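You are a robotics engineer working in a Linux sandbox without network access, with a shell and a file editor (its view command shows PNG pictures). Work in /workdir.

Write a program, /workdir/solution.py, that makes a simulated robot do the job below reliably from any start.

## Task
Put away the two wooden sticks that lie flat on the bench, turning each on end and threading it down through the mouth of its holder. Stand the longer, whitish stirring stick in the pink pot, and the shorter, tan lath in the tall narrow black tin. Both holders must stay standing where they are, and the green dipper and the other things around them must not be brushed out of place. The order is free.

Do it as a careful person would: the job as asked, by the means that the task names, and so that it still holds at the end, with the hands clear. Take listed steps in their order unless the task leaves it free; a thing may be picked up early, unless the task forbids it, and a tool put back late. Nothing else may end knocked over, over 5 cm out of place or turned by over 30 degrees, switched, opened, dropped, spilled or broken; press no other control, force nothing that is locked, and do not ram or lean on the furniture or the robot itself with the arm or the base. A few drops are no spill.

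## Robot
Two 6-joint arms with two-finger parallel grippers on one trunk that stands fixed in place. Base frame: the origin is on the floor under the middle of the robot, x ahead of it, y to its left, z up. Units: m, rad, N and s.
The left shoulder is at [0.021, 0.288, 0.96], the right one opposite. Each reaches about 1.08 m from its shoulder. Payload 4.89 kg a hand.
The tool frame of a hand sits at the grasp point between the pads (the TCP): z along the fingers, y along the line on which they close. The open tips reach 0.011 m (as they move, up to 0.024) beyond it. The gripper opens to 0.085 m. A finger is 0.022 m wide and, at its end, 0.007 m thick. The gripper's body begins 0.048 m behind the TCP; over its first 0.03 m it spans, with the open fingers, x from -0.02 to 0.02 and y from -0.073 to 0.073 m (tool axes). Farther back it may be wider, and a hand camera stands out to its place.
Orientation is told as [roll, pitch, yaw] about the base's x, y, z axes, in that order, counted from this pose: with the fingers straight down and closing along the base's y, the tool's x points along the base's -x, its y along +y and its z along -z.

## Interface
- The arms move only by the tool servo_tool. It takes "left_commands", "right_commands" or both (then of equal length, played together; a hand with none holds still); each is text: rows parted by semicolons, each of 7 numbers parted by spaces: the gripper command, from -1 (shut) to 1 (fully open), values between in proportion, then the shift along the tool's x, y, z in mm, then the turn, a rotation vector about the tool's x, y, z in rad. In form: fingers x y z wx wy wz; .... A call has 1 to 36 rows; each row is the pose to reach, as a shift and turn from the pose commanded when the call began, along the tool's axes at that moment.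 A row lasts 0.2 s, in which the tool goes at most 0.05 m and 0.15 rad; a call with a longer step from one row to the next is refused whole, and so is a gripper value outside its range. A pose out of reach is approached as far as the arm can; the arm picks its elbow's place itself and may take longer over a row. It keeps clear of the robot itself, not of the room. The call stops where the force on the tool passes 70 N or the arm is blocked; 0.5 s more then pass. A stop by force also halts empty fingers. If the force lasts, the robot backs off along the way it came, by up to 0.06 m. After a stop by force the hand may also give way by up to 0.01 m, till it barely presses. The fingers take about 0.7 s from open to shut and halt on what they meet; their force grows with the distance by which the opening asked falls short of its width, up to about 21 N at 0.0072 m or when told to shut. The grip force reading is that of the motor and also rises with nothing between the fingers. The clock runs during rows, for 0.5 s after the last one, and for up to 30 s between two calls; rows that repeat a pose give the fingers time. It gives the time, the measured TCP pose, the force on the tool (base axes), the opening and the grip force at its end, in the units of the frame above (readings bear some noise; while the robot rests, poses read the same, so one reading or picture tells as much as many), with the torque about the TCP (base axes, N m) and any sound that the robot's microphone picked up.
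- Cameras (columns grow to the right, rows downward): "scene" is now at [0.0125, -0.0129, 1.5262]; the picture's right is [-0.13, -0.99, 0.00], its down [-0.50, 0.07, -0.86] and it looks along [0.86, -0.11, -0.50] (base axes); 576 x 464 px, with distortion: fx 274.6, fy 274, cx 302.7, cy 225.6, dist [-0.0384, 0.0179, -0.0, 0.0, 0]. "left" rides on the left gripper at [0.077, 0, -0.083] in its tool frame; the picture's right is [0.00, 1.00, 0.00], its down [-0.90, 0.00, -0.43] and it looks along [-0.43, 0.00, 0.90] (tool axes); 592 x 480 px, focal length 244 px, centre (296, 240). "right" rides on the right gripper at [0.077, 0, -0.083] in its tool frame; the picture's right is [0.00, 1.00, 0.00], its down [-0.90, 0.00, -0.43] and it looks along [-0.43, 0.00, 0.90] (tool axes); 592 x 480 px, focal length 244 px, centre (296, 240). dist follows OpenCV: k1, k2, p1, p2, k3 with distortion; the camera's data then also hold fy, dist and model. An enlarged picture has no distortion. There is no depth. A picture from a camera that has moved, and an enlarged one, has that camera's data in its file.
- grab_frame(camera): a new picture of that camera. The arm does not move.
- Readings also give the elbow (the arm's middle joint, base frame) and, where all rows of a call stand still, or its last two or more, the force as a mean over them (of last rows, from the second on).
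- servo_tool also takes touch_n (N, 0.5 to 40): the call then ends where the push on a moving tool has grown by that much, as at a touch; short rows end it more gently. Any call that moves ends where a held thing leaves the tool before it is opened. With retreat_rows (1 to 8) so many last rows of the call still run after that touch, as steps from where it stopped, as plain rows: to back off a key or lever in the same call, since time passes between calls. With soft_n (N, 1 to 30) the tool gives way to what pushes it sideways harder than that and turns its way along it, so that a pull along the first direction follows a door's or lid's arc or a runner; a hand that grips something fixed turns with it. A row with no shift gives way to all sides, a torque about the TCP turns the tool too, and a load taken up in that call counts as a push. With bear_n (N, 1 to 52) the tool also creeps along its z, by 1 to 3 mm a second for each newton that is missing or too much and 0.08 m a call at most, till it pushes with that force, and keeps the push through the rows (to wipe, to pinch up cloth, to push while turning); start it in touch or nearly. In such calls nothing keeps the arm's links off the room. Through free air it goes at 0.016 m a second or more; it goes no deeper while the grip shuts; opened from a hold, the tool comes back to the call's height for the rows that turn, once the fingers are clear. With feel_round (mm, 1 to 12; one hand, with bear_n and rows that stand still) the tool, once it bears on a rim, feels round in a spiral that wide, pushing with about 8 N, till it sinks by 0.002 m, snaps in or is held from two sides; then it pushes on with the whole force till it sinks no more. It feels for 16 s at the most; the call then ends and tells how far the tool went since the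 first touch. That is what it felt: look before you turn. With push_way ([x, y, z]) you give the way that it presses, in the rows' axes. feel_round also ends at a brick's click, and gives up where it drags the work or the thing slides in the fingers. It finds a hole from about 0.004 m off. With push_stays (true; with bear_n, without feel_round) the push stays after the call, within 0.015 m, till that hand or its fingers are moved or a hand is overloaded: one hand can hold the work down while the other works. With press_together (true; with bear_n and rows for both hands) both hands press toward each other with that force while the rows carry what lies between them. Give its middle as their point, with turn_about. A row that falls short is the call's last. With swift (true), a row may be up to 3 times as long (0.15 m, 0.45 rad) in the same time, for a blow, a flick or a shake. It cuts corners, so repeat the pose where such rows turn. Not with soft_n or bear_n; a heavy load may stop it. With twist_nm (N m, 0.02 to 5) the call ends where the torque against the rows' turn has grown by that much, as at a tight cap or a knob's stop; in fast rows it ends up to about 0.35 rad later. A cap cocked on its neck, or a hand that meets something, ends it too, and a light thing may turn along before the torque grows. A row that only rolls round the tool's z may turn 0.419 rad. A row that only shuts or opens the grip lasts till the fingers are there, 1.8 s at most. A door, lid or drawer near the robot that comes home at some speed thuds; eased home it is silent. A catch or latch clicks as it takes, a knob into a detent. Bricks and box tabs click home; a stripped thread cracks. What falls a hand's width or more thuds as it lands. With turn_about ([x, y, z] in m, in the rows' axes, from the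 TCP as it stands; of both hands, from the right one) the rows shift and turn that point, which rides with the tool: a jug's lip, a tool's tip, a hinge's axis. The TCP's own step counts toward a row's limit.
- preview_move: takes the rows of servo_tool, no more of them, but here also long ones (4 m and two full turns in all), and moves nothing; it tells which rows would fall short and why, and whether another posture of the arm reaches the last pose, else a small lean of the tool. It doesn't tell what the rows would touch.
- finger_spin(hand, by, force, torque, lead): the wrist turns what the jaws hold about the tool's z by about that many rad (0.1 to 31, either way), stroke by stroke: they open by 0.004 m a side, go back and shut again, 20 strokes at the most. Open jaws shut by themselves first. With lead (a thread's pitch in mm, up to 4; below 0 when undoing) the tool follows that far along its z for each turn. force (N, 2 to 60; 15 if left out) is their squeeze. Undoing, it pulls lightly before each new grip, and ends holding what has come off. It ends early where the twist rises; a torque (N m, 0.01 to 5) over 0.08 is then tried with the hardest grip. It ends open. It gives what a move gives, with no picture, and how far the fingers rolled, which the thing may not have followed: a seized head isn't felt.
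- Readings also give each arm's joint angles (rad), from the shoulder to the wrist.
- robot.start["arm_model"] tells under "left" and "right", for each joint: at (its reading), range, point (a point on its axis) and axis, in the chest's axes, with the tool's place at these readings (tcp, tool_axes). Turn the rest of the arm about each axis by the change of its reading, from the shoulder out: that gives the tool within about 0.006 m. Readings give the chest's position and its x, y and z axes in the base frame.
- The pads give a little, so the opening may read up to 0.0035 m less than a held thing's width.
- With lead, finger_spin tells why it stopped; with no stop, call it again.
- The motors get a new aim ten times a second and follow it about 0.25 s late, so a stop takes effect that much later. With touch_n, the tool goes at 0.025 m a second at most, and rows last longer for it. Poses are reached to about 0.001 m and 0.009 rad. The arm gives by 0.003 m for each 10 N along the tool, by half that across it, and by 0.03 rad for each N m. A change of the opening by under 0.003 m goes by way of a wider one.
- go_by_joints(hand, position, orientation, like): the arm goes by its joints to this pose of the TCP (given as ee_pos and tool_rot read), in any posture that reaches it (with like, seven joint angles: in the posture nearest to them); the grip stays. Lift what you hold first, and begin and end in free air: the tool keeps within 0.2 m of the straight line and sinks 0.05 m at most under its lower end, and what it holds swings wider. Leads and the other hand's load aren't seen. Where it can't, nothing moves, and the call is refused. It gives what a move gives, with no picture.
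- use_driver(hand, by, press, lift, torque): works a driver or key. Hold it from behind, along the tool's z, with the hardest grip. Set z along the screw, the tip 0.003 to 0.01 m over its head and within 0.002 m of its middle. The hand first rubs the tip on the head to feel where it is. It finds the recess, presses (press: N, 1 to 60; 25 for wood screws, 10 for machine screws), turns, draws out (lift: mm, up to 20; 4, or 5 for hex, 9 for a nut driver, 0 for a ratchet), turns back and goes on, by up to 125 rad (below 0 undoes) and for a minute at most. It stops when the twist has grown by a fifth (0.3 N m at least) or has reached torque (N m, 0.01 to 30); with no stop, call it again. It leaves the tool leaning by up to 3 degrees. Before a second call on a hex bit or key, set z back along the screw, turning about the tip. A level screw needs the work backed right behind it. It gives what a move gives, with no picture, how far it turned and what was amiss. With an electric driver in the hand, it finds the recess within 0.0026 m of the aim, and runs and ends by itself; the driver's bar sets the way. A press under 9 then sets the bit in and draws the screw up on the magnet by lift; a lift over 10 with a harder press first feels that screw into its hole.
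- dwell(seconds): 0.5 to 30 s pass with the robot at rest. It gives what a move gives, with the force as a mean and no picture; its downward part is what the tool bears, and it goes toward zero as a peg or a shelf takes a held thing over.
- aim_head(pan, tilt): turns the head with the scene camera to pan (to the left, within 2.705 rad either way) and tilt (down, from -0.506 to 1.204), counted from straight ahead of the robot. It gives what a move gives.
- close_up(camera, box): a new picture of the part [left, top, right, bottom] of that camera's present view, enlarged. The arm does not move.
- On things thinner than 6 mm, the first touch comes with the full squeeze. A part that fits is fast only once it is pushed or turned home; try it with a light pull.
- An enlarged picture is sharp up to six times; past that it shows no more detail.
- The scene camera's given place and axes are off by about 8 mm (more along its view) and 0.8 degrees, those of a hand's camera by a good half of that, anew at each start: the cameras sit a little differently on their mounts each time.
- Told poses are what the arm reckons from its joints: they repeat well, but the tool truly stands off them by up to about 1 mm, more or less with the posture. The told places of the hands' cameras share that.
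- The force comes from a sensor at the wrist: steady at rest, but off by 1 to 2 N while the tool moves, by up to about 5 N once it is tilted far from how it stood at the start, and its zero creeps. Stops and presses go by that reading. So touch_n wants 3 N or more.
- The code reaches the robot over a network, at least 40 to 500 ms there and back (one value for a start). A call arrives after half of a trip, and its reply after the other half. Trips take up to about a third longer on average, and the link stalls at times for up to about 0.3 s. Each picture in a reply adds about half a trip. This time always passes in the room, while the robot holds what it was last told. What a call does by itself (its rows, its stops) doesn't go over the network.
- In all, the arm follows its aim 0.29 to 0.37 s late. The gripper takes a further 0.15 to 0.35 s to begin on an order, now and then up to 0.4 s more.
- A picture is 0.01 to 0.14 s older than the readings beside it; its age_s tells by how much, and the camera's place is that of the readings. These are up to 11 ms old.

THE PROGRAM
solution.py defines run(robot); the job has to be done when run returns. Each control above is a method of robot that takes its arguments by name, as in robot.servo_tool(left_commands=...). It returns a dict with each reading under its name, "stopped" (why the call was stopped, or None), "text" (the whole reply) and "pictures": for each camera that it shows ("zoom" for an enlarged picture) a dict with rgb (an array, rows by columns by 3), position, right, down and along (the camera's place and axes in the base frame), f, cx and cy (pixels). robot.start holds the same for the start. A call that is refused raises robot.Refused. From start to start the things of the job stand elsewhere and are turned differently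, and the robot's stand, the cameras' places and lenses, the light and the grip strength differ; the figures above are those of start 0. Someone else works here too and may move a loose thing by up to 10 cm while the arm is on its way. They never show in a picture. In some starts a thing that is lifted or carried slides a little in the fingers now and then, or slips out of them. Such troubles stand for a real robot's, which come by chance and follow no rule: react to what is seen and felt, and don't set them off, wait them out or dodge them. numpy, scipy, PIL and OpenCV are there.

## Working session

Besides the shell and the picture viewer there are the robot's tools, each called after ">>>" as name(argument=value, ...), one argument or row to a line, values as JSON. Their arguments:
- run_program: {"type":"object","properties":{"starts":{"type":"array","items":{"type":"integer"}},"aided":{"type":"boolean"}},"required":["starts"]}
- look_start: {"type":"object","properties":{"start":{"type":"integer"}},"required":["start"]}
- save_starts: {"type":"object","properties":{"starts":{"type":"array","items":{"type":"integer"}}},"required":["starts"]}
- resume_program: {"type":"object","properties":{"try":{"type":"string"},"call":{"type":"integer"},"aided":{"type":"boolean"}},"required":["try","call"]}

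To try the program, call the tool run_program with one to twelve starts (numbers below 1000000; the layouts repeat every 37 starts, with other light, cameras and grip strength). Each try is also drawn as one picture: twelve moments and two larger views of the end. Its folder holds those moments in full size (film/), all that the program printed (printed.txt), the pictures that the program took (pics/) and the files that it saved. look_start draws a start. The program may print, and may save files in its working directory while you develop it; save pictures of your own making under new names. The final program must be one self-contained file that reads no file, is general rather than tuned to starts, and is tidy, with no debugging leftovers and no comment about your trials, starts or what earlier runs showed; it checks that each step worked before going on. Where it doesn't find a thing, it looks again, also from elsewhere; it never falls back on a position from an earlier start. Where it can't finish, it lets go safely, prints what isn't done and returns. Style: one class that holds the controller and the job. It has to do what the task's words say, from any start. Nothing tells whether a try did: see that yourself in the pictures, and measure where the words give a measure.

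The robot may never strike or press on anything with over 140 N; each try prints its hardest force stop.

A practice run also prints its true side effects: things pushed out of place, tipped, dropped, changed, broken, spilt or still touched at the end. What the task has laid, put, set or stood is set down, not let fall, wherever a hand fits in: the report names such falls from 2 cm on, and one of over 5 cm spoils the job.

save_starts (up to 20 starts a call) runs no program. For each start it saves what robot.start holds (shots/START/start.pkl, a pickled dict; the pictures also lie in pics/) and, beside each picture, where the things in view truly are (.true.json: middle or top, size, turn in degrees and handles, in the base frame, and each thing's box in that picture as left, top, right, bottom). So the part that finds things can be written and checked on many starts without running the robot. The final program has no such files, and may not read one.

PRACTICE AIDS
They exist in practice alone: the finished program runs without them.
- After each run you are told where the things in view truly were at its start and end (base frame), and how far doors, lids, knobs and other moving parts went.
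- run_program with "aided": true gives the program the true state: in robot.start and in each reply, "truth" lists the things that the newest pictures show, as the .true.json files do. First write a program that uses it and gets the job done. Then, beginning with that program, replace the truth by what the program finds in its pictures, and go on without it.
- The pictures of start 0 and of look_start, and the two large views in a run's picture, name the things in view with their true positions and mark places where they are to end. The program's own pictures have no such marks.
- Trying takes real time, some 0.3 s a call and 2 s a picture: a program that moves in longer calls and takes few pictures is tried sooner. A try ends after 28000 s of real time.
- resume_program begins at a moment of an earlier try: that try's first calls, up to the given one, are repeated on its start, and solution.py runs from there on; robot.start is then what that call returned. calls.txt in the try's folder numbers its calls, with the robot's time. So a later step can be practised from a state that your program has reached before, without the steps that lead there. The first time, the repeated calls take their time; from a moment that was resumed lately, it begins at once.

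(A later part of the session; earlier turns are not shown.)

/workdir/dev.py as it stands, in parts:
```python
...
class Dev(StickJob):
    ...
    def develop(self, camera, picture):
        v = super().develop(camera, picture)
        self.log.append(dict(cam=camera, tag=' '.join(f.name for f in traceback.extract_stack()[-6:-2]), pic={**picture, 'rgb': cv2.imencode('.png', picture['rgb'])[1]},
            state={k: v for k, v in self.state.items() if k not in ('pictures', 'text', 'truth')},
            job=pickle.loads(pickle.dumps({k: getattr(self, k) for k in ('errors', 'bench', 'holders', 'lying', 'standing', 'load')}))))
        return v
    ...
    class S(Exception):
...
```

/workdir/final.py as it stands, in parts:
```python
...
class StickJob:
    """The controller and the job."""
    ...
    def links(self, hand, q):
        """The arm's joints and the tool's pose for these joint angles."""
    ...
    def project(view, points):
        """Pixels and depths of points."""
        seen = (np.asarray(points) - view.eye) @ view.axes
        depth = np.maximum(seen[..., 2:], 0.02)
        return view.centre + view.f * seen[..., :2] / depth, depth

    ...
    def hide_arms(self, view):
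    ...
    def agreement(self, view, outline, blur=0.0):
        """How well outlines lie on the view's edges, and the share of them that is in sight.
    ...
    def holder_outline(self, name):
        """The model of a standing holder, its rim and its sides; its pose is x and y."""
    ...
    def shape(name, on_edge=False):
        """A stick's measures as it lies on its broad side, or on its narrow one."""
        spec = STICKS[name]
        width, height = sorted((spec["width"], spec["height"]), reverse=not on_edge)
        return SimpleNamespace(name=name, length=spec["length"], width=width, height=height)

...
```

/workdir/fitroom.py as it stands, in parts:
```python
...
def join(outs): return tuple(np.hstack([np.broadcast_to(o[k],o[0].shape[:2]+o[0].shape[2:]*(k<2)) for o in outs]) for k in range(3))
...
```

```bash
cd /workdir && cat src/e_see.py
```

```text
    # ------------------------------------------------------------------ pictures

    def mount(self, camera):
        """The pose of what carries a camera: its hand, or the base for the head."""
        return self.pose(camera) if camera in HANDS else (np.zeros(3), np.eye(3))

    def pinhole(self, camera, picture):
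        """A picture's camera as it is told, in the frame of its mount."""
        position, rotation = self.mount(camera)
        axes = np.column_stack([picture[name] for name in ("right", "down", "along")])
        told = (picture["position"] - position) @ rotation, rotation.T @ axes
        return SimpleNamespace(camera=camera, mount=(position, rotation), told=told, f=picture["f"],
                               centre=np.array([picture["cx"], picture["cy"]]) - 0.5,
                               size=np.array(picture["rgb"].shape[1::-1]))

    def place(self, view, error=None):
        """Set a view's eye and axes, corrected for how its camera sits on the mount."""
        position, rotation = view.mount
        error = self.errors[view.camera] if error is None else error
        view.eye = position + (view.told[0] + error[..., :3]) @ rotation.T
        view.axes = rotation @ self.turn(error[..., 3:]) @ view.told[1]
        return view

    @staticmethod
    def project(view, points):
        """Pixels and depths of points."""
        seen = (np.asarray(points) - view.eye) @ view.axes
        depth = np.maximum(seen[..., 2:], 0.02)
        return view.centre + view.f * seen[..., :2] / depth, depth

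    def look(self, camera, points=None, margin=0.02):
        """A new view from a camera, enlarged to the points if there are any."""
        lens = self.lenses[camera]
        low, high = np.zeros(2), lens.size
        if points is not None:
            lens.mount = self.mount(camera)
            pixels, depth = self.project(self.place(lens), points)
            low = np.clip((pixels - margin * lens.f / depth).min(0), 0, lens.size - 80)
            high = np.clip((pixels + margin * lens.f / depth).max(0), low + 80, lens.size)
        reply = self.robot.close_up(camera=camera, box=[int(v) for v in (*low, *high)])
        return self.develop(camera, reply["pictures"]["zoom"])

    def overview(self):
        """The work space as each of the three cameras sees it, without the arms."""
        return [self.hide_arms(self.look(camera, self.from_bench(WORK_SPACE)))
                for camera in ("scene", *HANDS)]

    def develop(self, camera, picture):
        """A view with its map of edges: at each pixel their doubled direction, and a mask."""
        view = self.place(self.pinhole(camera, picture))
        view.colour = cv2.GaussianBlur(np.log(picture["rgb"] + np.float32(30)), (0, 0), 0.9)
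        gx, gy = (cv2.Sobel(view.colour, -1, dx, 1 - dx, scale=0.125) for dx in (1, 0))
        xx, yy, xy = (gx * gx).sum(2), (gy * gy).sum(2), (gx * gy).sum(2)
        energy = (xx + yy) / 2 + cv2.GaussianBlur(xx + yy, (0, 0), 3) + FAINT_EDGE ** 2
        view.edges = np.dstack([(xx - yy) / energy, 2 * xy / energy, np.ones_like(energy)])
        view.blurred = {}
        return view

    def hide(self, view, centres, radii):
        """Blank out the part of a view that is covered by the hull of these balls."""
        points = centres[:, None] + np.reshape(radii, (-1, 1, 1)) * self.unit(DIRECTIONS)
        pixels, depth = self.project(view, points.reshape(-1, 3))
        if (depth > 0.02).any():
            hull = cv2.convexHull(pixels[depth[:, 0] > 0.02].astype(np.int32))
            cv2.fillConvexPoly(view.edges, hull, (0, 0, 0))
            view.blurred = {}

    def hide_arms(self, view):
        for hand in HANDS:
            centres, radii, _ = self.present_balls(hand)
            position, rotation = self.pose(hand)
            for side in (1, -1):
                finger = (radii < 0.012) & ((centres - position) @ rotation[:, 1] * side > 0)
                self.hide(view, centres[finger], radii[finger])
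            large = (radii > 0.012) & (np.linalg.norm(centres - view.eye, axis=1) > 0.07)
            for centre, radius in zip(centres[large], radii[large]):
                self.hide(view, centre[None], radius + 0.003)
        return view

    def hide_holder(self, view, name):
        rim = self.mouth(name) + HOLDERS[name]["radius"] * self.level(np.arange(12) * np.pi / 6)
        self.hide(view, np.vstack([rim, rim - (HOLDERS[name]["height"] - 0.01) * UP]), 0.002)

    def hide_tray(self, view):
        x0, x1, y0, y1, top = TRAY
        corners = itertools.product((x0 + 0.01, x1), (y0 + 0.01, y1), (BENCH_Z + 0.03, top))
        self.hide(view, self.from_bench(list(corners)), 0)
        ring = np.array([*LID[:2], LID[4] - 0.01]) + LID[2] * self.level(np.arange(16) * np.pi / 8)
        self.hide(view, self.from_bench(ring), 0.005)

    # ------------------------------------------------------------------ matching

    @staticmethod
    def sample(image, pixels):
        parts = np.array_split(pixels.astype(np.float32), len(pixels) // 30000 + 1)
        return np.concatenate([cv2.remap(image, part, None, cv2.INTER_LINEAR) for part in parts])

    def agreement(self, view, outline, blur=0.0):
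        """How well outlines lie on the view's edges, and the share of them that is in sight.

        An outline is a row of points, tangents and weights; blur widens the edges by about
        that many metres.
        """
        points, tangents, weights = outline
        seen = (points - view.eye[..., None, :]).astype(np.float32) @ view.axes.astype(np.float32)
        along = tangents.astype(np.float32) @ view.axes.astype(np.float32)
        depth = np.maximum(seen[..., 2:], 0.02)
        flat = seen[..., :2] / depth
        du, dv = np.moveaxis(along[..., :2] - flat * along[..., 2:], -1, 0)
        sigma = min(round(blur * view.f / np.median(depth[::37])), 30)
        if sigma not in view.blurred:
            view.blurred[sigma] = view.edges.copy()
            if sigma:
                view.blurred[sigma][..., :2] = (cv2.GaussianBlur(view.edges[..., :2], (0, 0), sigma)
                                                * np.hypot(1, sigma / 1.5))
        samples = self.sample(view.blurred[sigma], view.centre + view.f * flat)
        cosine, sine, shown = np.moveaxis(samples, -1, 0)
        response = (cosine * (dv * dv - du * du) - 2 * sine * du * dv) / (du * du + dv * dv + 1e-9)
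        counted = np.maximum(weights, 0)
        total = counted.sum(-1) + 1e-9
        return (weights * response).sum(-1) / total, (counted * shown).sum(-1) / total

    def matcher(self, views, model, toll=0.0):
        """The score of a model's poses: its agreement, less a toll on what is in sight."""
        def score(poses, blur=0.0):
            results = (self.agreement(view, model(poses, view), blur) for view in views)
            return sum(value - toll * shown for value, shown in results)
        return score

    def shown(self, views, model, pose):
        """How much of a model is in sight, summed over the views."""
        return sum(self.agreement(view, model(pose[None], view))[1][0] for view in views)

    def quality(self, views, model, pose):
        """The mean agreement of what is in sight of a model; low where little is in sight."""
        return self.matcher(views, model)(pose[None])[0] / max(self.shown(views, model, pose), 0.7)

    def polish(self, score, pose, steps, blur):
        """The best pose within a step or so, matched ever more sharply; and its score."""
        for share, width in ((0.5, 0.7), (0.2, 0.3), (0, 0.15)):
            pose, value = self.maximise(lambda poses: score(poses, share * blur), pose,
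                                        width * np.array(steps), len(pose) + 1, 20 * len(pose) + 4)
        return pose, value

    def search(self, score, grid, steps, blur, keep=4):
        """The best distinct poses, starting from a grid: (pose, score), the best first."""
        values = np.concatenate([score(part, blur)
                                 for part in np.array_split(grid, len(grid) // 4000 + 1)])
        found = []
        while len(found) < keep and np.isfinite(values).any():
            start = grid[np.argmax(values)]
            values[(np.abs(grid - start) < 2.5 * np.array(steps)).all(1)] = -np.inf
            found.append(self.polish(score, start, steps, blur))
        return sorted(found, key=lambda item: -item[1])

    @staticmethod
    def lattice(low, high, steps):
        spans = [np.arange(a, b + 1e-9, step) for a, b, step in zip(low, high, steps)]
        return np.stack(np.meshgrid(*spans, indexing="ij"), axis=-1).reshape(-1, len(spans))

    # ------------------------------------------------------------------ outlines

    def line_outline(self, lines):
        """Points and tangents along lines, each given as start, end and number of points."""
        return (np.vstack([np.linspace(start, end, count) for start, end, count in lines]),
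                np.vstack([[self.unit(np.subtract(end, start))] * count
                           for start, end, count in lines]))

    def pad_outline(self, position, rotation):
        """The edges of the open fingers' pads, as their own hand's camera sees them."""
        points, tangents = self.line_outline([
            ((x, side * y, z), (to_x, side * to_y, to_z), count)
            for (x, y, z), (to_x, to_y, to_z), count in PAD_EDGES for side in (1, -1)])
        return ((position + points @ rotation.T)[None], (tangents @ rotation.T)[None],
                np.ones(len(points)))

    def bench_outline(self, poses, view=None):
        """The edges of the bench, the tray and the lid; a pose is the corner's x, y and turn."""
        (x0, x1, y0, y1, top), low = TRAY, BENCH_Z - BENCH_THICKNESS
        points, tangents = self.line_outline([
            ((0, 0.02, BENCH_Z), (0, y1, BENCH_Z), 16), ((0, 0.02, low), (0, y1, low), 16),
            ((0.02, 0, BENCH_Z), (x1 - 0.03, 0, BENCH_Z), 20),
            ((x0, y0 + 0.01, BENCH_Z), (x0, y1 - 0.02, BENCH_Z), 16),
            ((x0 + 0.03, y0 + 0.0055, top), (x1 - 0.03, y0 + 0.0055, top), 10),
            ((x1 - 0.0025, y0 + 0.02, top), (x1 - 0.0025, y0 + 0.13, top), 5)])
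        angles = np.r_[np.linspace(0, 2 * np.pi, 24, endpoint=False), np.linspace(2.2, 4.1, 8)]
        rim = np.c_[np.tile(LID[:2], (32, 1)), np.repeat([LID[4], LID[3] + 0.0045], (24, 8))]
        points = np.vstack([points, rim + LID[2] * self.level(angles)])
        tangents = np.vstack([tangents, self.level(angles + np.pi / 2)])
        turn = self.turn(-UP * poses[:, 2:])
        return points @ turn + (poses * (1 - UP))[:, None], tangents @ turn, np.ones(len(points))

    def holder_outline(self, name):
        """The model of a standing holder, its rim and its sides; its pose is x and y."""
        z, r = np.array(HOLDERS[name]["profile"]).T
        heights = np.linspace(z[0], z[-1], 18)[1:-1]
        radii = np.interp(heights, z, r)
        slopes = (np.interp(heights + 0.003, z, r) - np.interp(heights - 0.003, z, r)) / 0.006
        ring = np.linspace(-np.pi, np.pi, 24, endpoint=False)
        front = np.linspace(-1.1, 1.1, 9)

        def model(poses, view):
            base = np.c_[poses, np.full(len(poses), BENCH_Z)][:, None]
            eye = view.eye - base
            facing = np.arctan2(eye[..., 1], eye[..., 0])
            cosine = (radii + slopes * (eye[..., 2] - heights)) / np.hypot(eye[..., 0], eye[..., 1])
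            parts = []
            for side in (1, -1):
                out = self.level(facing + side * np.arccos(np.clip(cosine, -1, 1)))
                parts.append((out * radii[:, None] + UP * heights[:, None],
                              out * slopes[:, None] + UP, np.abs(cosine) < 1))
            for angles, end in ((facing + ring, -1), (facing + front, 0)):
                parts.append((self.level(angles) * r[end] + UP * z[end],
                              self.level(angles + np.pi / 2), np.ones_like(angles)))
            points, tangents, weights = (np.hstack(part) for part in zip(*parts))
            return base + points, tangents, weights
        return model

    @staticmethod
    def shape(name, on_edge=False):
        """A stick's measures as it lies on its broad side, or on its narrow one."""
        spec = STICKS[name]
        width, height = sorted((spec["width"], spec["height"]), reverse=not on_edge)
        return SimpleNamespace(name=name, length=spec["length"], width=width, height=height)

    def stick_outline(self, stick, centres, rotations, eye):
        """The silhouettes of a stick. Edges that run on past its ends count against them."""
        inset, rounding = STICKS[stick.name]["inset"], STICKS[stick.name]["rounding"]
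        half = np.array([stick.length, stick.width, stick.height]) / 2 - inset
        seen = np.einsum("mi,mij->mj", eye - centres, rotations)
        facing = np.where(np.abs(seen) > half, np.sign(seen), 0)
        past = half[0] + rounding + np.array([0.008, 0.016])
        spots = (np.r_[np.linspace(-0.97, 0.97, 20) * half[0], past, -past],
                 np.array([-0.5, 0.5]) * half[1], np.array([-0.5, 0.5]) * half[2])
        worths = (np.repeat([1.0, -1.0], (20, 4)), np.full(2, 2.0), np.full(2, 1.0))
        points, tangents, weights = [], [], []
        for a, side in itertools.product(range(3), (1, -1)):
            line, b, c = np.eye(3)[a], (a + 1) % 3, (a + 2) % 3
            corner = np.zeros_like(centres)
            corner[:, b] = np.where(facing[:, c] != 0, side * facing[:, c], facing[:, b])
            corner[:, c] = np.where(facing[:, b] != 0, -side * facing[:, b], facing[:, c])
            edge = corner * half + side * rounding * self.unit(np.cross(seen - corner * half, line))
            points.append(edge[:, None] + spots[a][:, None] * line)
            tangents.append(np.broadcast_to(line, points[-1].shape))
            weights.append(facing[:, [b, c]].any(1)[:, None] * worths[a])
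        turn = np.swapaxes(rotations, 1, 2)
        return (centres[:, None] + np.hstack(points) @ turn, np.hstack(tangents) @ turn,
                np.hstack(weights))

    def lying_outline(self, stick):
        """The model of a stick that lies on the bench; a pose is its x, y and heading."""
        def model(poses, view):
            centres = np.c_[poses[:, :2], np.full(len(poses), BENCH_Z + stick.height / 2)]
            frames = self.axes(self.level(poses[:, 2]), UP)
            return self.stick_outline(stick, centres, frames, view.eye)
        return model

    def held_outline(self, load):
        """The model of the stick in a hand; a pose is as for held_line."""
        position, rotation = self.pose(load.hand)

        def model(poses, view):
            top, axis = self.held_line(poses)
            frames = rotation @ self.axes(axis, np.cross(axis, [0.0, 1.0, 0.0]))
            centres = position + (top + axis * load.length / 2) @ rotation.T
            return self.stick_outline(load, centres, frames, view.eye)
        return model

    def standing_outline(self, name):
        """The model of what a stick shows of itself above its holder.

        A pose is where it stands on the floor and where it passes the mouth, each as x and y in
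        shares of its play there, and its heading.
        """
        holder, stub = STICKS[name]["holder"], self.shape(name)
        depth = HOLDERS[holder]["height"] - HOLDER_FLOOR
        play = HOLDERS[holder]["radius"] - stub.height / 2 - 0.003
        mouth, stub.length = self.mouth(holder), stub.length - depth

        def model(poses, view):
            spots = np.pad(poses[:, :4].reshape(-1, 2, 2), ((0, 0), (0, 0), (0, 1)))
            spots *= play / np.maximum(np.linalg.norm(spots, axis=2, keepdims=True), 1)
            foot = mouth - depth * UP + spots[:, 0]
            axis = self.unit(mouth + spots[:, 1] - foot)
            frames = self.axes(axis, np.cross(axis, self.level(poses[:, 4])))
            centres = foot + axis * (depth + stub.length / 2)
            points, tangents, weights = self.stick_outline(stub, centres, frames, view.eye)
            return points, tangents, np.where(points[..., 2] > mouth[2] - 0.01, weights, 0)
        return model, np.array([0.012 / play] * 2 + [0.004 / play] * 2 + [0.4])
```

```bash
cd /workdir && cat src/g_job.py
```

```text
    # ------------------------------------------------------------------ the job

    def find_bench(self):
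        """Find the bench, and on the way how the three cameras sit on their mounts."""
        near = []
        for hand in HANDS:
            self.raise_hand(hand)
            pads = self.pad_outline(*self.pose(hand))
            near.append(self.look(hand, pads[0][0], 0.01))
            self.calibrate(near[-1], pads, 0.0012)
        wide = [self.hide_arms(self.look(hand)) for hand in HANDS]
        pan, tilt = self.state["head pan, tilt"]
        for swing in (0, -0.4, 0.4):
            self.aim_head(pan + swing, tilt)
            view = self.hide_arms(self.look("scene"))
            bench = self.match_bench(near + wide, self.match_bench([view] + wide))
            if self.quality(near + wide, self.bench_outline, bench) > 0.5:
                break
        else:
            raise self.Setback("the bench is not seen")
        self.bench = bench
        x, y, z = self.from_bench([0.15, 0.45, BENCH_Z + 0.07]) - self.eye("scene")
        self.aim_head(np.arctan2(y, x), np.arctan2(-z, np.hypot(x, y)))
        self.park()
        work = self.from_bench(WORK_SPACE)
        self.adjust(near + [self.look(hand, work) for hand in HANDS])
        view = self.hide_arms(self.look("scene", work))
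        self.calibrate(view, self.bench_outline(self.bench[None]), 0.004)
        self.calibrated = True

    def survey(self):
        """Find the holders and the sticks. What is missed is looked for from elsewhere."""
        self.lying, standing, holders = {}, set(), set()
        for viewpoint in range(len(VIEWPOINTS)):
            self.park(viewpoint)
            views = self.overview()
            holders |= {name for name in HOLDERS if self.find_holder(views, name)}
            standing |= {name for name in STICKS
                         if STICKS[name]["holder"] in holders and self.stands(views, name)}
            self.lying.update(self.find_lying(views, [n for n in STICKS if n not in standing]))
            if holders == set(HOLDERS) and standing | set(self.lying) == set(STICKS):
                break
        self.park()
        self.standing = standing
        self.lying = {name: self.lying[name] for name in STICKS
                      if name in self.lying and name not in standing}
        if holders != set(HOLDERS):
            raise self.Setback("a holder is not seen")

    def confirm(self, stick):
        """Make sure that a stick has not been moved since it was found."""
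        views = self.overview()
        seen = self.find_lying(views, self.lying).get(stick.name)
        if seen is not None and (np.linalg.norm(seen.centre - stick.centre) > 0.012
                                 or abs(seen.axis @ stick.axis) < 0.995):
            there = self.lying_matches(views, stick.name, stick.pose[None], 1)
            if not there or there[0].value < seen.value - 0.15:
                raise self.Setback(f"the {stick.name} has been moved")

    def reach(self, plan, stick, early):
        """Bring the fingers down at a stick; they may meet something by so much too early."""
        hand = plan.hand
        self.fingers(hand, plan.opening)
        self.travel(hand, plan.q)
        self.confirm(stick)
        try:
            stopped = self.slide(hand, plan.above, plan.rotation, touch_n=TOUCH)
            stopped = stopped or self.slide(hand, plan.position, plan.rotation, 0.005, touch_n=TOUCH)
            if np.linalg.norm(self.pose(hand)[0] - plan.position) > early:
                raise self.Setback(f"the fingers met something on their way to the {stick.name}")
            self.confirm(stick)
        except self.Setback:
            self.slide(hand, plan.above)
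            raise
        return stopped

    def drag(self, hook, stick):
        """Pull a stick sideways with the shut fingers."""
        pressed = self.reach(hook, stick, 0.025)
        start = self.pose(hook.hand)[0] - (0.0015 * UP if pressed else 0)
        self.slide(hook.hand, start + hook.pull, hook.rotation, 0.006, touch_n=15)
        self.slide(hook.hand, self.pose(hook.hand)[0] + 0.035 * UP)

    def holding(self):
        """Whether the fingers are as far apart as the stick is thick, one way or the other."""
        spec = STICKS[self.load.name]
        return spec["height"] - 0.005 < self.opening(self.load.hand) < spec["width"] + 0.005

    def check_grip(self):
        if not self.holding():
            raise self.Setback(f"the {self.load.name} is not in the fingers")

    def pick_up(self, grasp, stick):
        """Grasp a stick, lift it and see how it lies in the fingers."""
        hand, load = grasp.hand, grasp.load
        self.reach(grasp, stick, 0.006)
        self.fingers(hand, 0)
        self.grasp, self.load = grasp, load
        del self.lying[stick.name]
        self.check_grip()
        on_edge = self.opening(hand) < (stick.width + stick.height) / 2
        vars(load).update(vars(self.shape(stick.name, on_edge)))
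        self.slide(hand, grasp.position + LIFT * UP, grasp.rotation, 0.008)
        self.check_grip()
        self.find_load([self.hide_arms(self.look(camera, self.load_ends(), 0.08))
                        for camera in ("scene", *HANDS)])
        depth = HOLDERS[STICKS[stick.name]["holder"]]["height"] - HOLDER_FLOOR
        if load.length - load.pose[2] < depth:
            raise self.Setback(f"the {stick.name} is gripped too far from its end")

    def inspect(self):
        """Find the holder and the stick above it anew, if need be with the free hand moved."""
        hand, holder = self.load.hand, STICKS[self.load.name]["holder"]
        idle = OTHER[hand]
        for heading in (None, 1.2, 0.6):
            self.check_grip()
            mouth = self.mouth(holder)
            if heading is not None:
                way = self.level(self.bench[2] + heading * self.mirror(idle)[1])
                self.travel(idle, self.plan_viewpoint(idle, mouth, mouth - 0.33 * way + 0.22 * UP))
            views = [self.hide_arms(self.look(camera, [mouth - 0.1 * UP, mouth + 0.18 * UP], 0.11))
                     for camera in ("scene", idle)]
            for view, name in itertools.product(views, HOLDERS):
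                if (np.linalg.norm(self.mouth(name) - view.eye)
                        < np.linalg.norm(mouth - view.eye) - 0.03):
                    self.hide_holder(view, name)
            if self.find_holder(views, holder):
                for view in views:
                    self.hide_holder(view, holder)
                if self.find_load(views + [self.hide_arms(self.look(hand))]):
                    return
        raise self.Setback(f"the {self.load.name} is not seen over the {holder}")

    def threading(self, stay):
        plan = self.plan_threading(self.load, 0.0, stay)
        if plan is None:
            raise self.Setback(f"there is no room to thread the {self.load.name}")
        return plan

    def lower(self, plan):
        """Thread the stick down from over the mouth. Returns whether it got to the floor."""
        hand, holder = self.load.hand, STICKS[self.load.name]["holder"]
        if self.slide(hand, plan.high - (HOVER + 0.02) * UP, plan.rotation, 0.005, touch_n=TOUCH):
            return False
        self.inspect()
        plan, foot = self.threading(1.0), self.load_ends()[1]
        if (np.linalg.norm(foot[:2] - self.holders[holder]) > HOLDERS[holder]["radius"] - 0.005
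                or np.abs(plan.q - self.joints(hand)).max() > 0.4):
            return False
        if not self.slide(hand, plan.low + 0.015 * UP, plan.rotation, 0.005, touch_n=TOUCH):
            self.slide(hand, plan.low - 0.012 * UP, plan.rotation, 0.002, touch_n=TOUCH)
        return self.holding() and self.pose(hand)[0][2] < plan.low[2] + 0.018

    def lift_out(self):
        """Raise the hand until the foot of its stick is clear of the holder's mouth."""
        hand, mouth = self.load.hand, self.mouth(STICKS[self.load.name]["holder"])
        rise = mouth[2] + HOVER - self.load_ends()[1][2]
        self.slide(hand, self.pose(hand)[0] + max(rise, 0) * UP, step=0.008)

    def thread(self):
        """Carry the held stick over its holder, set it down inside and let go of it."""
        load, hand = self.load, self.load.hand
        self.travel(hand, self.threading(0.0).q)
        for _ in range(6):
            self.inspect()
            plan = self.threading(0.05)
            if (np.abs(plan.q - self.joints(hand)).max() > 0.4
                    or np.linalg.norm(plan.high - self.pose(hand)[0]) > 0.03):
                self.travel(hand, plan.q)
                continue
            self.slide(hand, plan.high, plan.rotation, 0.008)
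            try:
                if self.lower(plan):
                    self.release()
                    self.standing.add(load.name)
                    return
            finally:
                if self.load is not None:
                    self.lift_out()
        raise self.Setback(f"the {load.name} does not go into its holder")

    def release(self):
        """Open the fingers and draw them back."""
        hand, self.load = self.load.hand, None
        self.fingers(hand, max(self.opening(hand) + RELEASE, self.grasp.opening))
        position, rotation = self.pose(hand)
        self.slide(hand, position - APPROACH * rotation[:, 2], touch_n=10)

    def let_go(self):
        """If a stick is still in the fingers, lay it back where it was picked up."""
        if self.load is None:
            return
        grasp, hand = self.grasp, self.load.hand
        if np.linalg.norm(self.pose(hand)[0] - grasp.position) > LIFT + 0.005 and self.holding():
            self.travel(hand, self.joints_for(hand, grasp.position + LIFT * UP, grasp.rotation))
        if self.holding():
            self.slide(hand, grasp.position, grasp.rotation, 0.004, touch_n=TOUCH)
        if np.linalg.norm(self.pose(hand)[0] - grasp.position) < LIFT + 0.005:
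            self.fingers(hand, grasp.opening)
            self.slide(hand, grasp.above, touch_n=10)
        self.load = None

    def advance(self):
        """Put away the first stick that can be grasped, or pull one to where it can be."""
        for stick in self.lying.values():
            holds = self.workable_holds(stick)
            grasp = self.plan_grasp(stick, holds)
            if grasp is not None:
                self.pick_up(grasp, stick)
                return self.thread()
            hook = self.plan_drag(stick, holds)
            if hook is not None:
                return self.drag(hook, stick)
        raise self.Setback("no stick can be reached")

    def run(self):
        """Look and work in turn until both sticks are seen standing. The last rounds only tidy."""
        for attempts_left in range(ATTEMPTS, -3, -1):
            try:
                self.let_go()
                if not self.calibrated:
                    self.find_bench()
                self.survey()
                if not self.lying or attempts_left <= 0:
                    break
                self.advance()
            except self.Setback as setback:
                print(f"Setback: {setback}.")
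        for name, spec in STICKS.items():
            if name in self.standing:
                print(f"Done: the {name} stands in the {spec['holder']}.")
            else:
                print(f"Not done: the {name} is not seen standing in the {spec['holder']}.")


def run(robot):
    StickJob(robot).run()
```

```bash
cd /workdir && ls runs/012_start1102 && head -40 runs/012_start1102/notes.txt; echo ------; head -70 runs/012_start1119/notes.txt; echo -----; cat rp.py; cat t_plan.py; cat common.py
```

```text
calls.txt
dev.pkl
film
film.png
notes.txt
pics
printed.txt
solution.py
10   q bench_ 0.55 [ 0.782 -0.575  0.005]
23 SURVEY
23   q holder 0.43 [0.922 0.094]
23   q holder 0.67 [0.821 0.127]
23   q standi 0.34 
23   lying [('lath', array([ 1.011, -0.428,  0.325]), 1.57, 0.02), ('stir', array([ 0.812, -0.138,  1.647]), 1.14, 0.026)]
23 ELSEWHERE 1
33   q holder 0.36 [0.922 0.093]
33   q holder 0.7 [0.822 0.127]
33   q standi 0.42 
33   lying [('lath', array([ 1.006, -0.427,  0.326]), 1.83, 0.016), ('stir', array([ 0.812, -0.143,  1.649]), 0.28, 0.026)]
33 ELSEWHERE 2
45   q holder 0.32 [0.918 0.091]
45   q holder 0.73 [0.82  0.127]
45   q standi 0.15 
45   lying [('lath', array([ 1.009, -0.427,  0.358]), 0.85, 0.02), ('stir', array([ 0.813, -0.142,  1.664]), 0.67, 0.026)]
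56 SETBACK a holder is not seen
56 SURVEY
56   q holder 0.44 [0.921 0.094]
56   q holder 0.68 [0.821 0.127]
56   q standi 0.31 
56   lying [('lath', array([ 1.009, -0.428,  0.333]), 1.61, 0.02), ('stir', array([ 0.812, -0.138,  1.649]), 1.17, 0.026)]
56 ELSEWHERE 1
64   q holder 0.37 [0.922 0.093]
64   q holder 0.7 [0.822 0.127]
64   q standi 0.37 
64   lying [('lath', array([ 1.009, -0.428,  0.326]), 1.71, 0.02), ('stir', array([ 0.813, -0.143,  1.648]), 0.1, 0.026)]
64 ELSEWHERE 2
76   q holder 0.31 [0.917 0.091]
76   q holder 0.71 [0.82  0.127]
76   q standi 0.16 
76   lying [('lath', array([ 1.009, -0.427,  0.362]), 0.88, 0.02), ('stir', array([ 0.813, -0.142,  1.66 ]), 0.81, 0.026)]
86 SETBACK a holder is not seen
86 SURVEY
86   q holder 0.43 [0.92  0.092]
86   q holder 0.64 [0.821 0.127]
86   q standi 0.33 
86   lying [('lath', array([ 1.009, -0.428,  0.33 ]), 1.59, 0.02), ('stir', array([ 0.812, -0.137,  1.649]), 0.94, 0.026)]
86 ELSEWHERE 1
95   q holder 0.36 [0.921 0.093]
------
12   q bench_ 0.79 [0.922 0.033 0.783]
26 SURVEY
26   q holder 0.75 [0.548 0.523]
26   q holder 0.74 [0.443 0.583]
26   q standi 0.23 
26   q standi 0.43 
26   lying [('lath', array([1.002, 0.181, 1.065]), 2.23, 0.02), ('stir', array([0.653, 0.346, 2.474]), 1.84, 0.026)]
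26 DRAG lath left [-0.066  0.036  0.   ]
47   lying [('lath', array([1.001, 0.181, 1.066]), 1.19, 0.02)]
56   lying [('lath', array([1.001, 0.181, 1.066]), 0.47, 0.02), ('stir', array([0.653, 0.347, 2.479]), 0.51, 0.026)]
65 SURVEY
76   q holder 0.76 [0.548 0.524]
76   q holder 0.73 [0.443 0.583]
76   q standi 0.22 
76   q standi 0.4 
76   lying [('lath', array([0.942, 0.219, 0.894]), 1.7, 0.02), ('stir', array([0.653, 0.347, 2.473]), 1.87, 0.026)]
76 PICK lath left [0.02  0.    0.017 0.26  0.   ]
93   lying [('lath', array([0.94 , 0.22 , 0.895]), 1.45, 0.02), ('stir', array([0.653, 0.346, 2.476]), 0.77, 0.026)]
102   lying [('lath', array([0.939, 0.219, 0.895]), 0.71, 0.02), ('stir', array([0.653, 0.346, 2.476]), 0.67, 0.026)]
109   load True [ 0.018 -0.002  0.02   0.26  -0.003] q [[0.77, -0.0, 0.46], [0.79, 0.1, 0.59]] w 0.0201
124   q holder 0.74 [0.548 0.523]
124   load True [ 0.019 -0.001  0.021  0.256 -0.003] q [[0.22, 0.7, 0.5], [0.29, 0.71, 0.6]] w 0.0201
130   q holder 0.66 [0.547 0.524]
130   load True [ 0.02  -0.     0.021  0.253 -0.001] q [[0.31, 0.5, 0.53], [0.35, 0.58, 0.6]] w 0.0201
141   stop left stopped in row 9 (left hand): the force on the too [0.537 0.508 1.041] [3.6, -3.4, 1.5]
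141 LOWER True [-0.     0.     0.003]
147 SURVEY
154   q holder 0.6 [0.548 0.523]
154   q holder 0.73 [0.443 0.583]
154   q standi 0.77 
154   q standi 0.36 
154   lying [('stir', array([0.653, 0.347, 2.474]), 1.88, 0.026)]
154 PICK stirring stick left [0.02 0.   0.07 0.26 0.  ]
166   lying [('stir', array([0.653, 0.346, 2.47 ]), 1.33, 0.026)]
173   lying [('stir', array([0.653, 0.346, 2.473]), 0.8, 0.026)]
180   load True [ 0.018 -0.001  0.07   0.258 -0.007] q [[0.57, 0.74, 0.54], [0.6, 0.83, 0.68]] w 0.026
191   q holder 0.73 [0.443 0.583]
191   load True [ 0.019 -0.001  0.073  0.236 -0.004] q [[0.3, 0.0, 0.57], [0.44, 0.0, 0.68]] w 0.026
191 SETBACK there is no room to thread the stirring stick
212 SURVEY
218   q holder 0.6 [0.548 0.523]
218   q holder 0.73 [0.443 0.583]
218   q standi 0.77 
218   q standi 0.42 
218   lying [('stir', array([0.654, 0.348, 2.47 ]), 1.88, 0.026)]
218 PICK stirring stick left [0.02 0.   0.07 0.26 0.  ]
229   lying [('stir', array([0.654, 0.347, 2.466]), 1.38, 0.026)]
237   lying [('stir', array([0.654, 0.347, 2.468]), 0.84, 0.026)]
243   load True [ 0.018 -0.     0.072  0.248 -0.01 ] q [[0.58, 0.75, 0.56], [0.65, 0.81, 0.67]] w 0.026
243 SETBACK there is no room to thread the stirring stick
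254 SURVEY
260   q holder 0.6 [0.548 0.523]
260   q holder 0.73 [0.443 0.583]
260   q standi 0.78 
260   q standi 0.4 
260   lying [('stir', array([0.655, 0.348, 2.466]), 1.86, 0.026)]
260 PICK stirring stick left [0.02 0.   0.07 0.26 0.  ]
271   lying [('stir', array([0.655, 0.347, 2.466]), 1.3, 0.026)]
279   lying [('stir', array([0.655, 0.348, 2.465]), 0.8, 0.026)]
285   load True [ 0.017 -0.     0.069  0.256 -0.005] q [[0.55, 0.76, 0.54], [0.6, 0.82, 0.67]] w 0.026
297   q holder 0.72 [0.443 0.582]
297   load True [ 0.016 -0.001  0.073  0.248 -0.005] q [[0.34, 0.0, 0.57], [0.42, 0.0, 0.65]] w 0.026
297 SETBACK there is no room to thread the stirring stick
317 SURVEY
323   q holder 0.61 [0.548 0.523]
323   q holder 0.74 [0.443 0.583]
323   q standi 0.76 
323   q standi 0.42 
323   lying [('stir', array([0.656, 0.349, 2.468]), 1.91, 0.026)]
323 PICK stirring stick left [0.02 0.   0.07 0.26 0.  ]
-----
import pickle,numpy as np,types,time,sys,glob,cv2
from showlog import sheet
np.set_printoptions(precision=4,suppress=True,linewidth=200)
import os
exec(''.join(open('/workdir/src/'+f).read() for f in sorted(os.listdir('/workdir/src')) if f[0]<'x'))
TN={'lath':'wooden lath','stirring stick':'stirring stick','tin':'tall tin','pot':'pink pot'}
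RUNS=sorted(r[5:] for r in glob.glob('runs/0*') if os.path.exists(r+'/log.pkl') and int(r[5:8])<=10)
def load(run):
    d=pickle.load(open(f'runs/{run}/log.pkl','rb'))
    st=dict(d['start']); st['pictures']={c:{**p,'rgb':np.zeros(p['rgb'],np.uint8)} for c,p in d['cams'].items()}
    j=StickJob(types.SimpleNamespace(start=st)); j.bench=d['bench'].copy(); j.bench[:2]=j.from_bench([0.0025,-0.0015,0])[:2]; j.truebench=j.bench.copy()
    return j,d['log']
def pic(e): return {**e['pic'],'rgb':cv2.imdecode(e['pic']['rgb'],1)}
def view(j,e,hide=True):
    j.state=e['state']; p=pic(e); v=j.develop(e['cam'],p); v.rgb=p['rgb']
    return j.hide_arms(v) if hide else v
def draw(j,v,outs,im=None,scale=1):
    if im is None:
        im=(v.rgb*(0.6+0.4*v.edges[...,2:])).astype(np.uint8)
        if scale!=1: im=cv2.resize(im,None,fx=scale,fy=scale,interpolation=cv2.INTER_CUBIC)
    for (P,T,W) in outs:
        px=(j.project(v,P[0])[0]+0.5)*scale-0.5
        for p,w in zip(px,np.broadcast_to(W,P.shape[:2])[0]):
            if w!=0 and np.abs(p).max()<5000: cv2.circle(im,tuple(int(round(c*16)) for c in p),16,(255,0,0) if w>0 else (0,0,255),-1,cv2.LINE_AA,4)
    return im
def tstick(e,n):
    t=e['truth'][TN[n]]; sp=STICKS[n]
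    size=(sp['length'],sp['width'],sp['height']) if t['foot_top_z'][1]-0.85<sp['height']+0.0025 else (sp['length'],sp['height'],sp['width'])
    return np.array([*t['centre'][:2],np.radians(t['yaw'])]),SimpleNamespace(name=n,length=size[0],width=size[1],height=size[2])
def thold(e,n): return np.array(e['truth'][TN[n]]['centre'][:2])

CAL=pickle.load(open('calib.pkl','rb')) if os.path.exists('calib.pkl') else {}
def loadc(r):
    j,L=load(r); j.errors,j.bench=CAL[r]; return j,L
def derr(p,t):
    a=t[2]; d=p[:2]-t[:2]; return np.array([d@[np.cos(a),np.sin(a)],d@[-np.sin(a),np.cos(a)],np.degrees((p[2]-a+np.pi/2)%np.pi-np.pi/2)/1000])*1000
import pickle,numpy as np,types,time,sys
from common import *
exec(''.join(open('src/'+f).read() for f in ('a_head.py','b_geom.py','c_plan.py','e_see.py')))
NAMES={'lath':'wooden lath','stirring stick':'stirring stick','tin':'tall tin','pot':'pink pot'}
def setq(j,h,q,w=0.0852):
    L=j.links(h,q); j.state=dict(j.state)
    j.state[h+'_joint angles']=list(np.insert(q,2,0)); j.state[h+'_ee_pos']=list(L.position)
    j.state[h+'_tool_rot']=list(Rotation.from_matrix(L.rotation*[-1,1,-1]).as_euler('xyz')); j.state[h+'_gripper_width']=w
def load(s):
    d=pickle.load(open(f'shots/{s}/start.pkl','rb')); th=truth(s); R,t,a=room_of(th)
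    j=StickJob(types.SimpleNamespace(start=d)); c=R@[0.6775,-0.5785,0]+t; j.bench=np.array([c[0],c[1],a])
    for n in HOLDERS: j.holders[n]=np.array(th[NAMES[n]]['centre'][:2])
    for n,sp in STICKS.items():
        t=th[NAMES[n]]
        j.lying[n]=SimpleNamespace(name=n,length=sp['length'],width=sp['width'],height=sp['height'],centre=np.array([*t['centre'][:2],0.85+sp['height']/2]),axis=j.level(np.radians(t['yaw'])))
    return j
PARK={'right':((0.15,0.3,0.85),(-0.1,0.3,1.33)),'left':((0.1,0.6,0.92),(-0.1,0.95,1.33))}
def sim(j,tag,routes=True):
    parks={}
    for h in HANDS:
        p,R=j.pose(h); q=j.joints(h).copy(); q[1:]=[-0.15,1.15,1.0,1.57,q[0]]; setq(j,h,q)
    for h in HANDS:
        q=j.plan_viewpoint(h,*j.from_bench(PARK[h])); parks[h]=q; setq(j,h,q)
    o=f'{tag} '; ok=True
    for n in STICKS:
        t0=time.time(); st=j.lying[n]; holds=j.workable_holds(st); g=j.plan_grasp(st,holds)
        if g is None:
            k=j.plan_drag(st,holds)
            if k is None: o+=f'| {n[:4]} FAIL holds={len(holds)} {np.round(j.to_bench(st.centre)[:2],3)} {np.degrees(np.arctan2(st.axis[1],st.axis[0])-j.bench[2]):.0f}'; ok=False; continue
            o+=f'| DRAG {k.hand[0]} s={k.along:.2f} D={np.linalg.norm(k.pull):.3f} {k.way} gap{k.gap*1000:.0f}'
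            setq(j,k.hand,parks[k.hand],0)
            if routes and j.plan_route(k.hand,k.q) is None: o+=' NOROUTE'; ok=False
            st=j.lying[n]=j.dragged(st,k.along,k.pull); g=j.plan_grasp(st,holds)
        w=g.way
        o+=f'| {n[:4]} {g.hand[0]} s{w[0]*1000:.0f} t{np.degrees(w[1]):.0f} r{np.degrees(w[3]):.0f} y{np.degrees(w[4]):.0f} gap{g.gap*1000:.0f} q6={g.q[5]:.1f}'
        setq(j,g.hand,parks[g.hand],g.opening)
        if routes and j.plan_route(g.hand,g.q) is None: o+=' NOROUTE1'; ok=False
        del j.lying[n]
        setq(j,g.hand,j.joints_for(g.hand,g.position+LIFT*UP,g.rotation),st.width)
        th=j.plan_threading(g.load)
        if th is None: o+=' NOTHREAD'; ok=False; continue
        z=j.links(g.hand,th.q).rotation[:,2]
        o+=f' az{np.degrees(np.arctan2(z[1],z[0])-j.bench[2]):.0f} gap{th.gap*1000:.0f}'
        if routes:
            j.load=g.load; r=j.plan_route(g.hand,th.q); j.load=None
            if r is None: o+=' NOROUTE2'; ok=False
            else: o+=f' rgap{j.clearance(g.hand,r,st.width,g.load).min()*1000:.0f}'
        o+=f' {time.time()-t0:.0f}s '
        j.standing.add(n); setq(j,g.hand,parks[g.hand])
    print(o,flush=True); return ok
if __name__=='__main__':
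    for s in range(37): sim(load(s),f'{s:2d}')
import json,pickle,numpy as np,cv2
from PIL import Image
def truth(s):
    th={}
    for c in ['scene','left','right']:
        for t in json.load(open(f'shots/{s}/pics/000_{c}.true.json'))['things']:
            th[t['name']]=t
    return th
def Rz(a):
    c,s=np.cos(a),np.sin(a); return np.array([[c,-s,0],[s,c,0],[0,0,1.]])
def room_of(th):
    d=th['green dipper']; a=np.radians(d['yaw']-122)
    R=Rz(a); t=np.array([*d['centre'][:2],0])-R@np.array([0.952,-0.028,0])
    return R,t,a
def proj(p,X):
    X=np.asarray(X,float)-p['position']
    z=X@p['along']; x=X@p['right']/z; y=X@p['down']/z
    if 'dist' in p:
        k=p['dist']; r2=x*x+y*y; g=1+k[0]*r2+k[1]*r2*r2+k[4]*r2**3; x=x*g;y=y*g
    return np.stack([p['cx']+p['f']*x,p['cy']+p.get('fy',p['f'])*y],-1),z
def loadpic(path):
    p=json.load(open(path+'.json')); p={k:(np.array(v) if isinstance(v,list) else v) for k,v in p.items()}
    p['rgb']=np.array(Image.open(path+'.png').convert('RGB')); return p
```

```bash
cd /workdir && cat showlog.py; cat > rp2.py <<'EOF'
import pickle,numpy as np,types,time,sys,glob,cv2,os
np.set_printoptions(precision=4,suppress=True,linewidth=200)
exec(''.join(open('/workdir/src/'+f).read() for f in sorted(os.listdir('/workdir/src')) if f[0]<'h' and f.endswith('.py')))
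def load(run):
    d=pickle.load(open(f'/workdir/runs/{run}/dev.pkl','rb'))
    st=dict(d['start']); st['pictures']={c:{**p,'rgb':np.zeros(p['rgb'],np.uint8)} for c,p in d['cams'].items()}
    j=StickJob(types.SimpleNamespace(start=st))
    return j,d['log']
def setj(j,e):
    j.state=e['state']
    for k,v in pickle.loads(pickle.dumps(e['job'])).items(): setattr(j,k,v)
def pic(e): return {**e['pic'],'rgb':cv2.imdecode(e['pic']['rgb'],1)}
def view(j,e,hide=True,job=True):
    if job: setj(j,e)
    j.state=e['state']; p=pic(e); v=j.develop(e['cam'],p); v.rgb=p['rgb']
    return j.hide_arms(v) if hide else v
def draw(j,v,outs=(),im=None,scale=1):
    if im is None:
        im=(v.rgb*(0.6+0.4*v.edges[...,2:])).astype(np.uint8)
        if scale!=1: im=cv2.resize(im,None,fx=scale,fy=scale,interpolation=cv2.INTER_CUBIC)
    for (P,T,W) in outs:
        px=(j.project(v,P[0])[0]+0.5)*scale-0.5
        for p,w in zip(px,np.broadcast_to(W,P.shape[:2])[0]):
            if w!=0 and np.abs(p).max()<5000: cv2.circle(im,tuple(int(round(c*16)) for c in p),20,(255,0,0) if w>0 else (0,0,255),-1,cv2.LINE_AA,4)
    return im
def sheet(ims,name,cols=3,w=640,h=520,labels=None):
    rows=(len(ims)+cols-1)//cols; S=np.zeros((rows*h,cols*w,3),np.uint8)
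    for i,im in enumerate(ims):
        s=min(w/im.shape[1],h/im.shape[0]); im=cv2.resize(im,None,fx=s,fy=s,interpolation=cv2.INTER_AREA if s<1 else cv2.INTER_CUBIC)[:h,:w].copy()
        if labels: cv2.putText(im,str(labels[i]),(5,18),0,0.55,(255,255,0),2)
        S[i//cols*h:i//cols*h+im.shape[0],i%cols*w:i%cols*w+im.shape[1]]=im
    cv2.imwrite('/workdir/view/'+name,S[...,::-1])
def setq(j,h,q,w=0.0852):
    L=j.links(h,q); j.state=dict(j.state)
    j.state[h+'_joint angles']=list(np.insert(q,2,0)); j.state[h+'_ee_pos']=list(L.position)
    j.state[h+'_tool_rot']=list(Rotation.from_matrix(L.rotation*[-1,1,-1]).as_euler('xyz')); j.state[h+'_gripper_width']=w
def index(L,a=0,b=None):
    for i,e in list(enumerate(L))[a:b]: print(i,round(e['state']['time_s']),e['cam'],e['tag'])
EOF
cat > t20.py <<'EOF'
from rp2 import *
j,L=load('012_start1102'); index(L,0,22)
ims=[]
for i in range(8,17):
    v=view(j,L[i]); m=j.holder_outline('tin'); o=m(np.array([[0.922,0.094]]),v)
    ims.append(draw(j,v,[o])); print(i,L[i]['cam'],j.agreement(v,o))
sheet(ims,'a.png')
EOF
python3 t20.py
```

```text
import pickle,sys,cv2,numpy as np
def load(run):
    d=pickle.load(open(f'runs/{run}/log.pkl','rb'))
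    for e in d['log']: e['pic']['rgb']=cv2.imdecode(e['pic']['rgb'],1)
    return d
def sheet(ims,labels,out,ncol=4,w=480,h=400):
    n=len(ims); nr=(n+ncol-1)//ncol; S=np.zeros((nr*h,ncol*w,3),np.uint8)
    for i,(im,l) in enumerate(zip(ims,labels)):
        s=min(w/im.shape[1],h/im.shape[0]); r=cv2.resize(im,None,fx=s,fy=s,interpolation=cv2.INTER_AREA)[:h,:w]
        y,x=i//ncol*h,i%ncol*w; S[y:y+r.shape[0],x:x+r.shape[1]]=r
        cv2.putText(S,l,(x+3,y+15),0,0.5,(255,255,0),1)
    cv2.imwrite(out,S[...,::-1])
if __name__=='__main__':
    d=load(sys.argv[1]); L=d['log']
    idx=[int(a) for a in sys.argv[2:]] or range(len(L))
    for i in idx: e=L[i]; print(i,e['tag'],e['cam'],e['pic']['rgb'].shape,round(e['pic']['f']))
    sheet([L[i]['pic']['rgb'] for i in idx],[f"{i} {L[i]['tag']} {L[i]['cam']}" for i in idx],'view/log.png',ncol=4 if len(idx)>6 else 3,w=480 if len(idx)>6 else 640,h=400 if len(idx)>6 else 520)
0 4 right <module> run run find_bench
1 8 left <module> run run find_bench
2 8 right <module> run run find_bench
3 8 left <module> run run find_bench
4 10 scene <module> run run find_bench
5 23 right <module> run run find_bench
6 23 left <module> run run find_bench
7 23 scene <module> run run find_bench
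8 23 scene run survey survey overview
9 23 right run survey survey overview
10 23 left run survey survey overview
11 33 scene run survey survey overview
12 33 right run survey survey overview
13 33 left run survey survey overview
14 45 scene run survey survey overview
15 45 right run survey survey overview
16 45 left run survey survey overview
17 56 scene run survey survey overview
18 56 right run survey survey overview
19 56 left run survey survey overview
20 64 scene run survey survey overview
21 64 right run survey survey overview
8 scene (array([0.231]), array([1.]))
9 right (array([0.5952]), array([1.]))
10 left (array([0.4372]), array([1.]))
11 scene (array([0.2454]), array([1.]))
12 right (array([0.]), array([0.]))
13 left (array([0.4301]), array([1.]))
14 scene (array([0.2373]), array([1.]))
15 right (array([0.3752]), array([1.]))
16 left (array([0.1987]), array([1.]))
```

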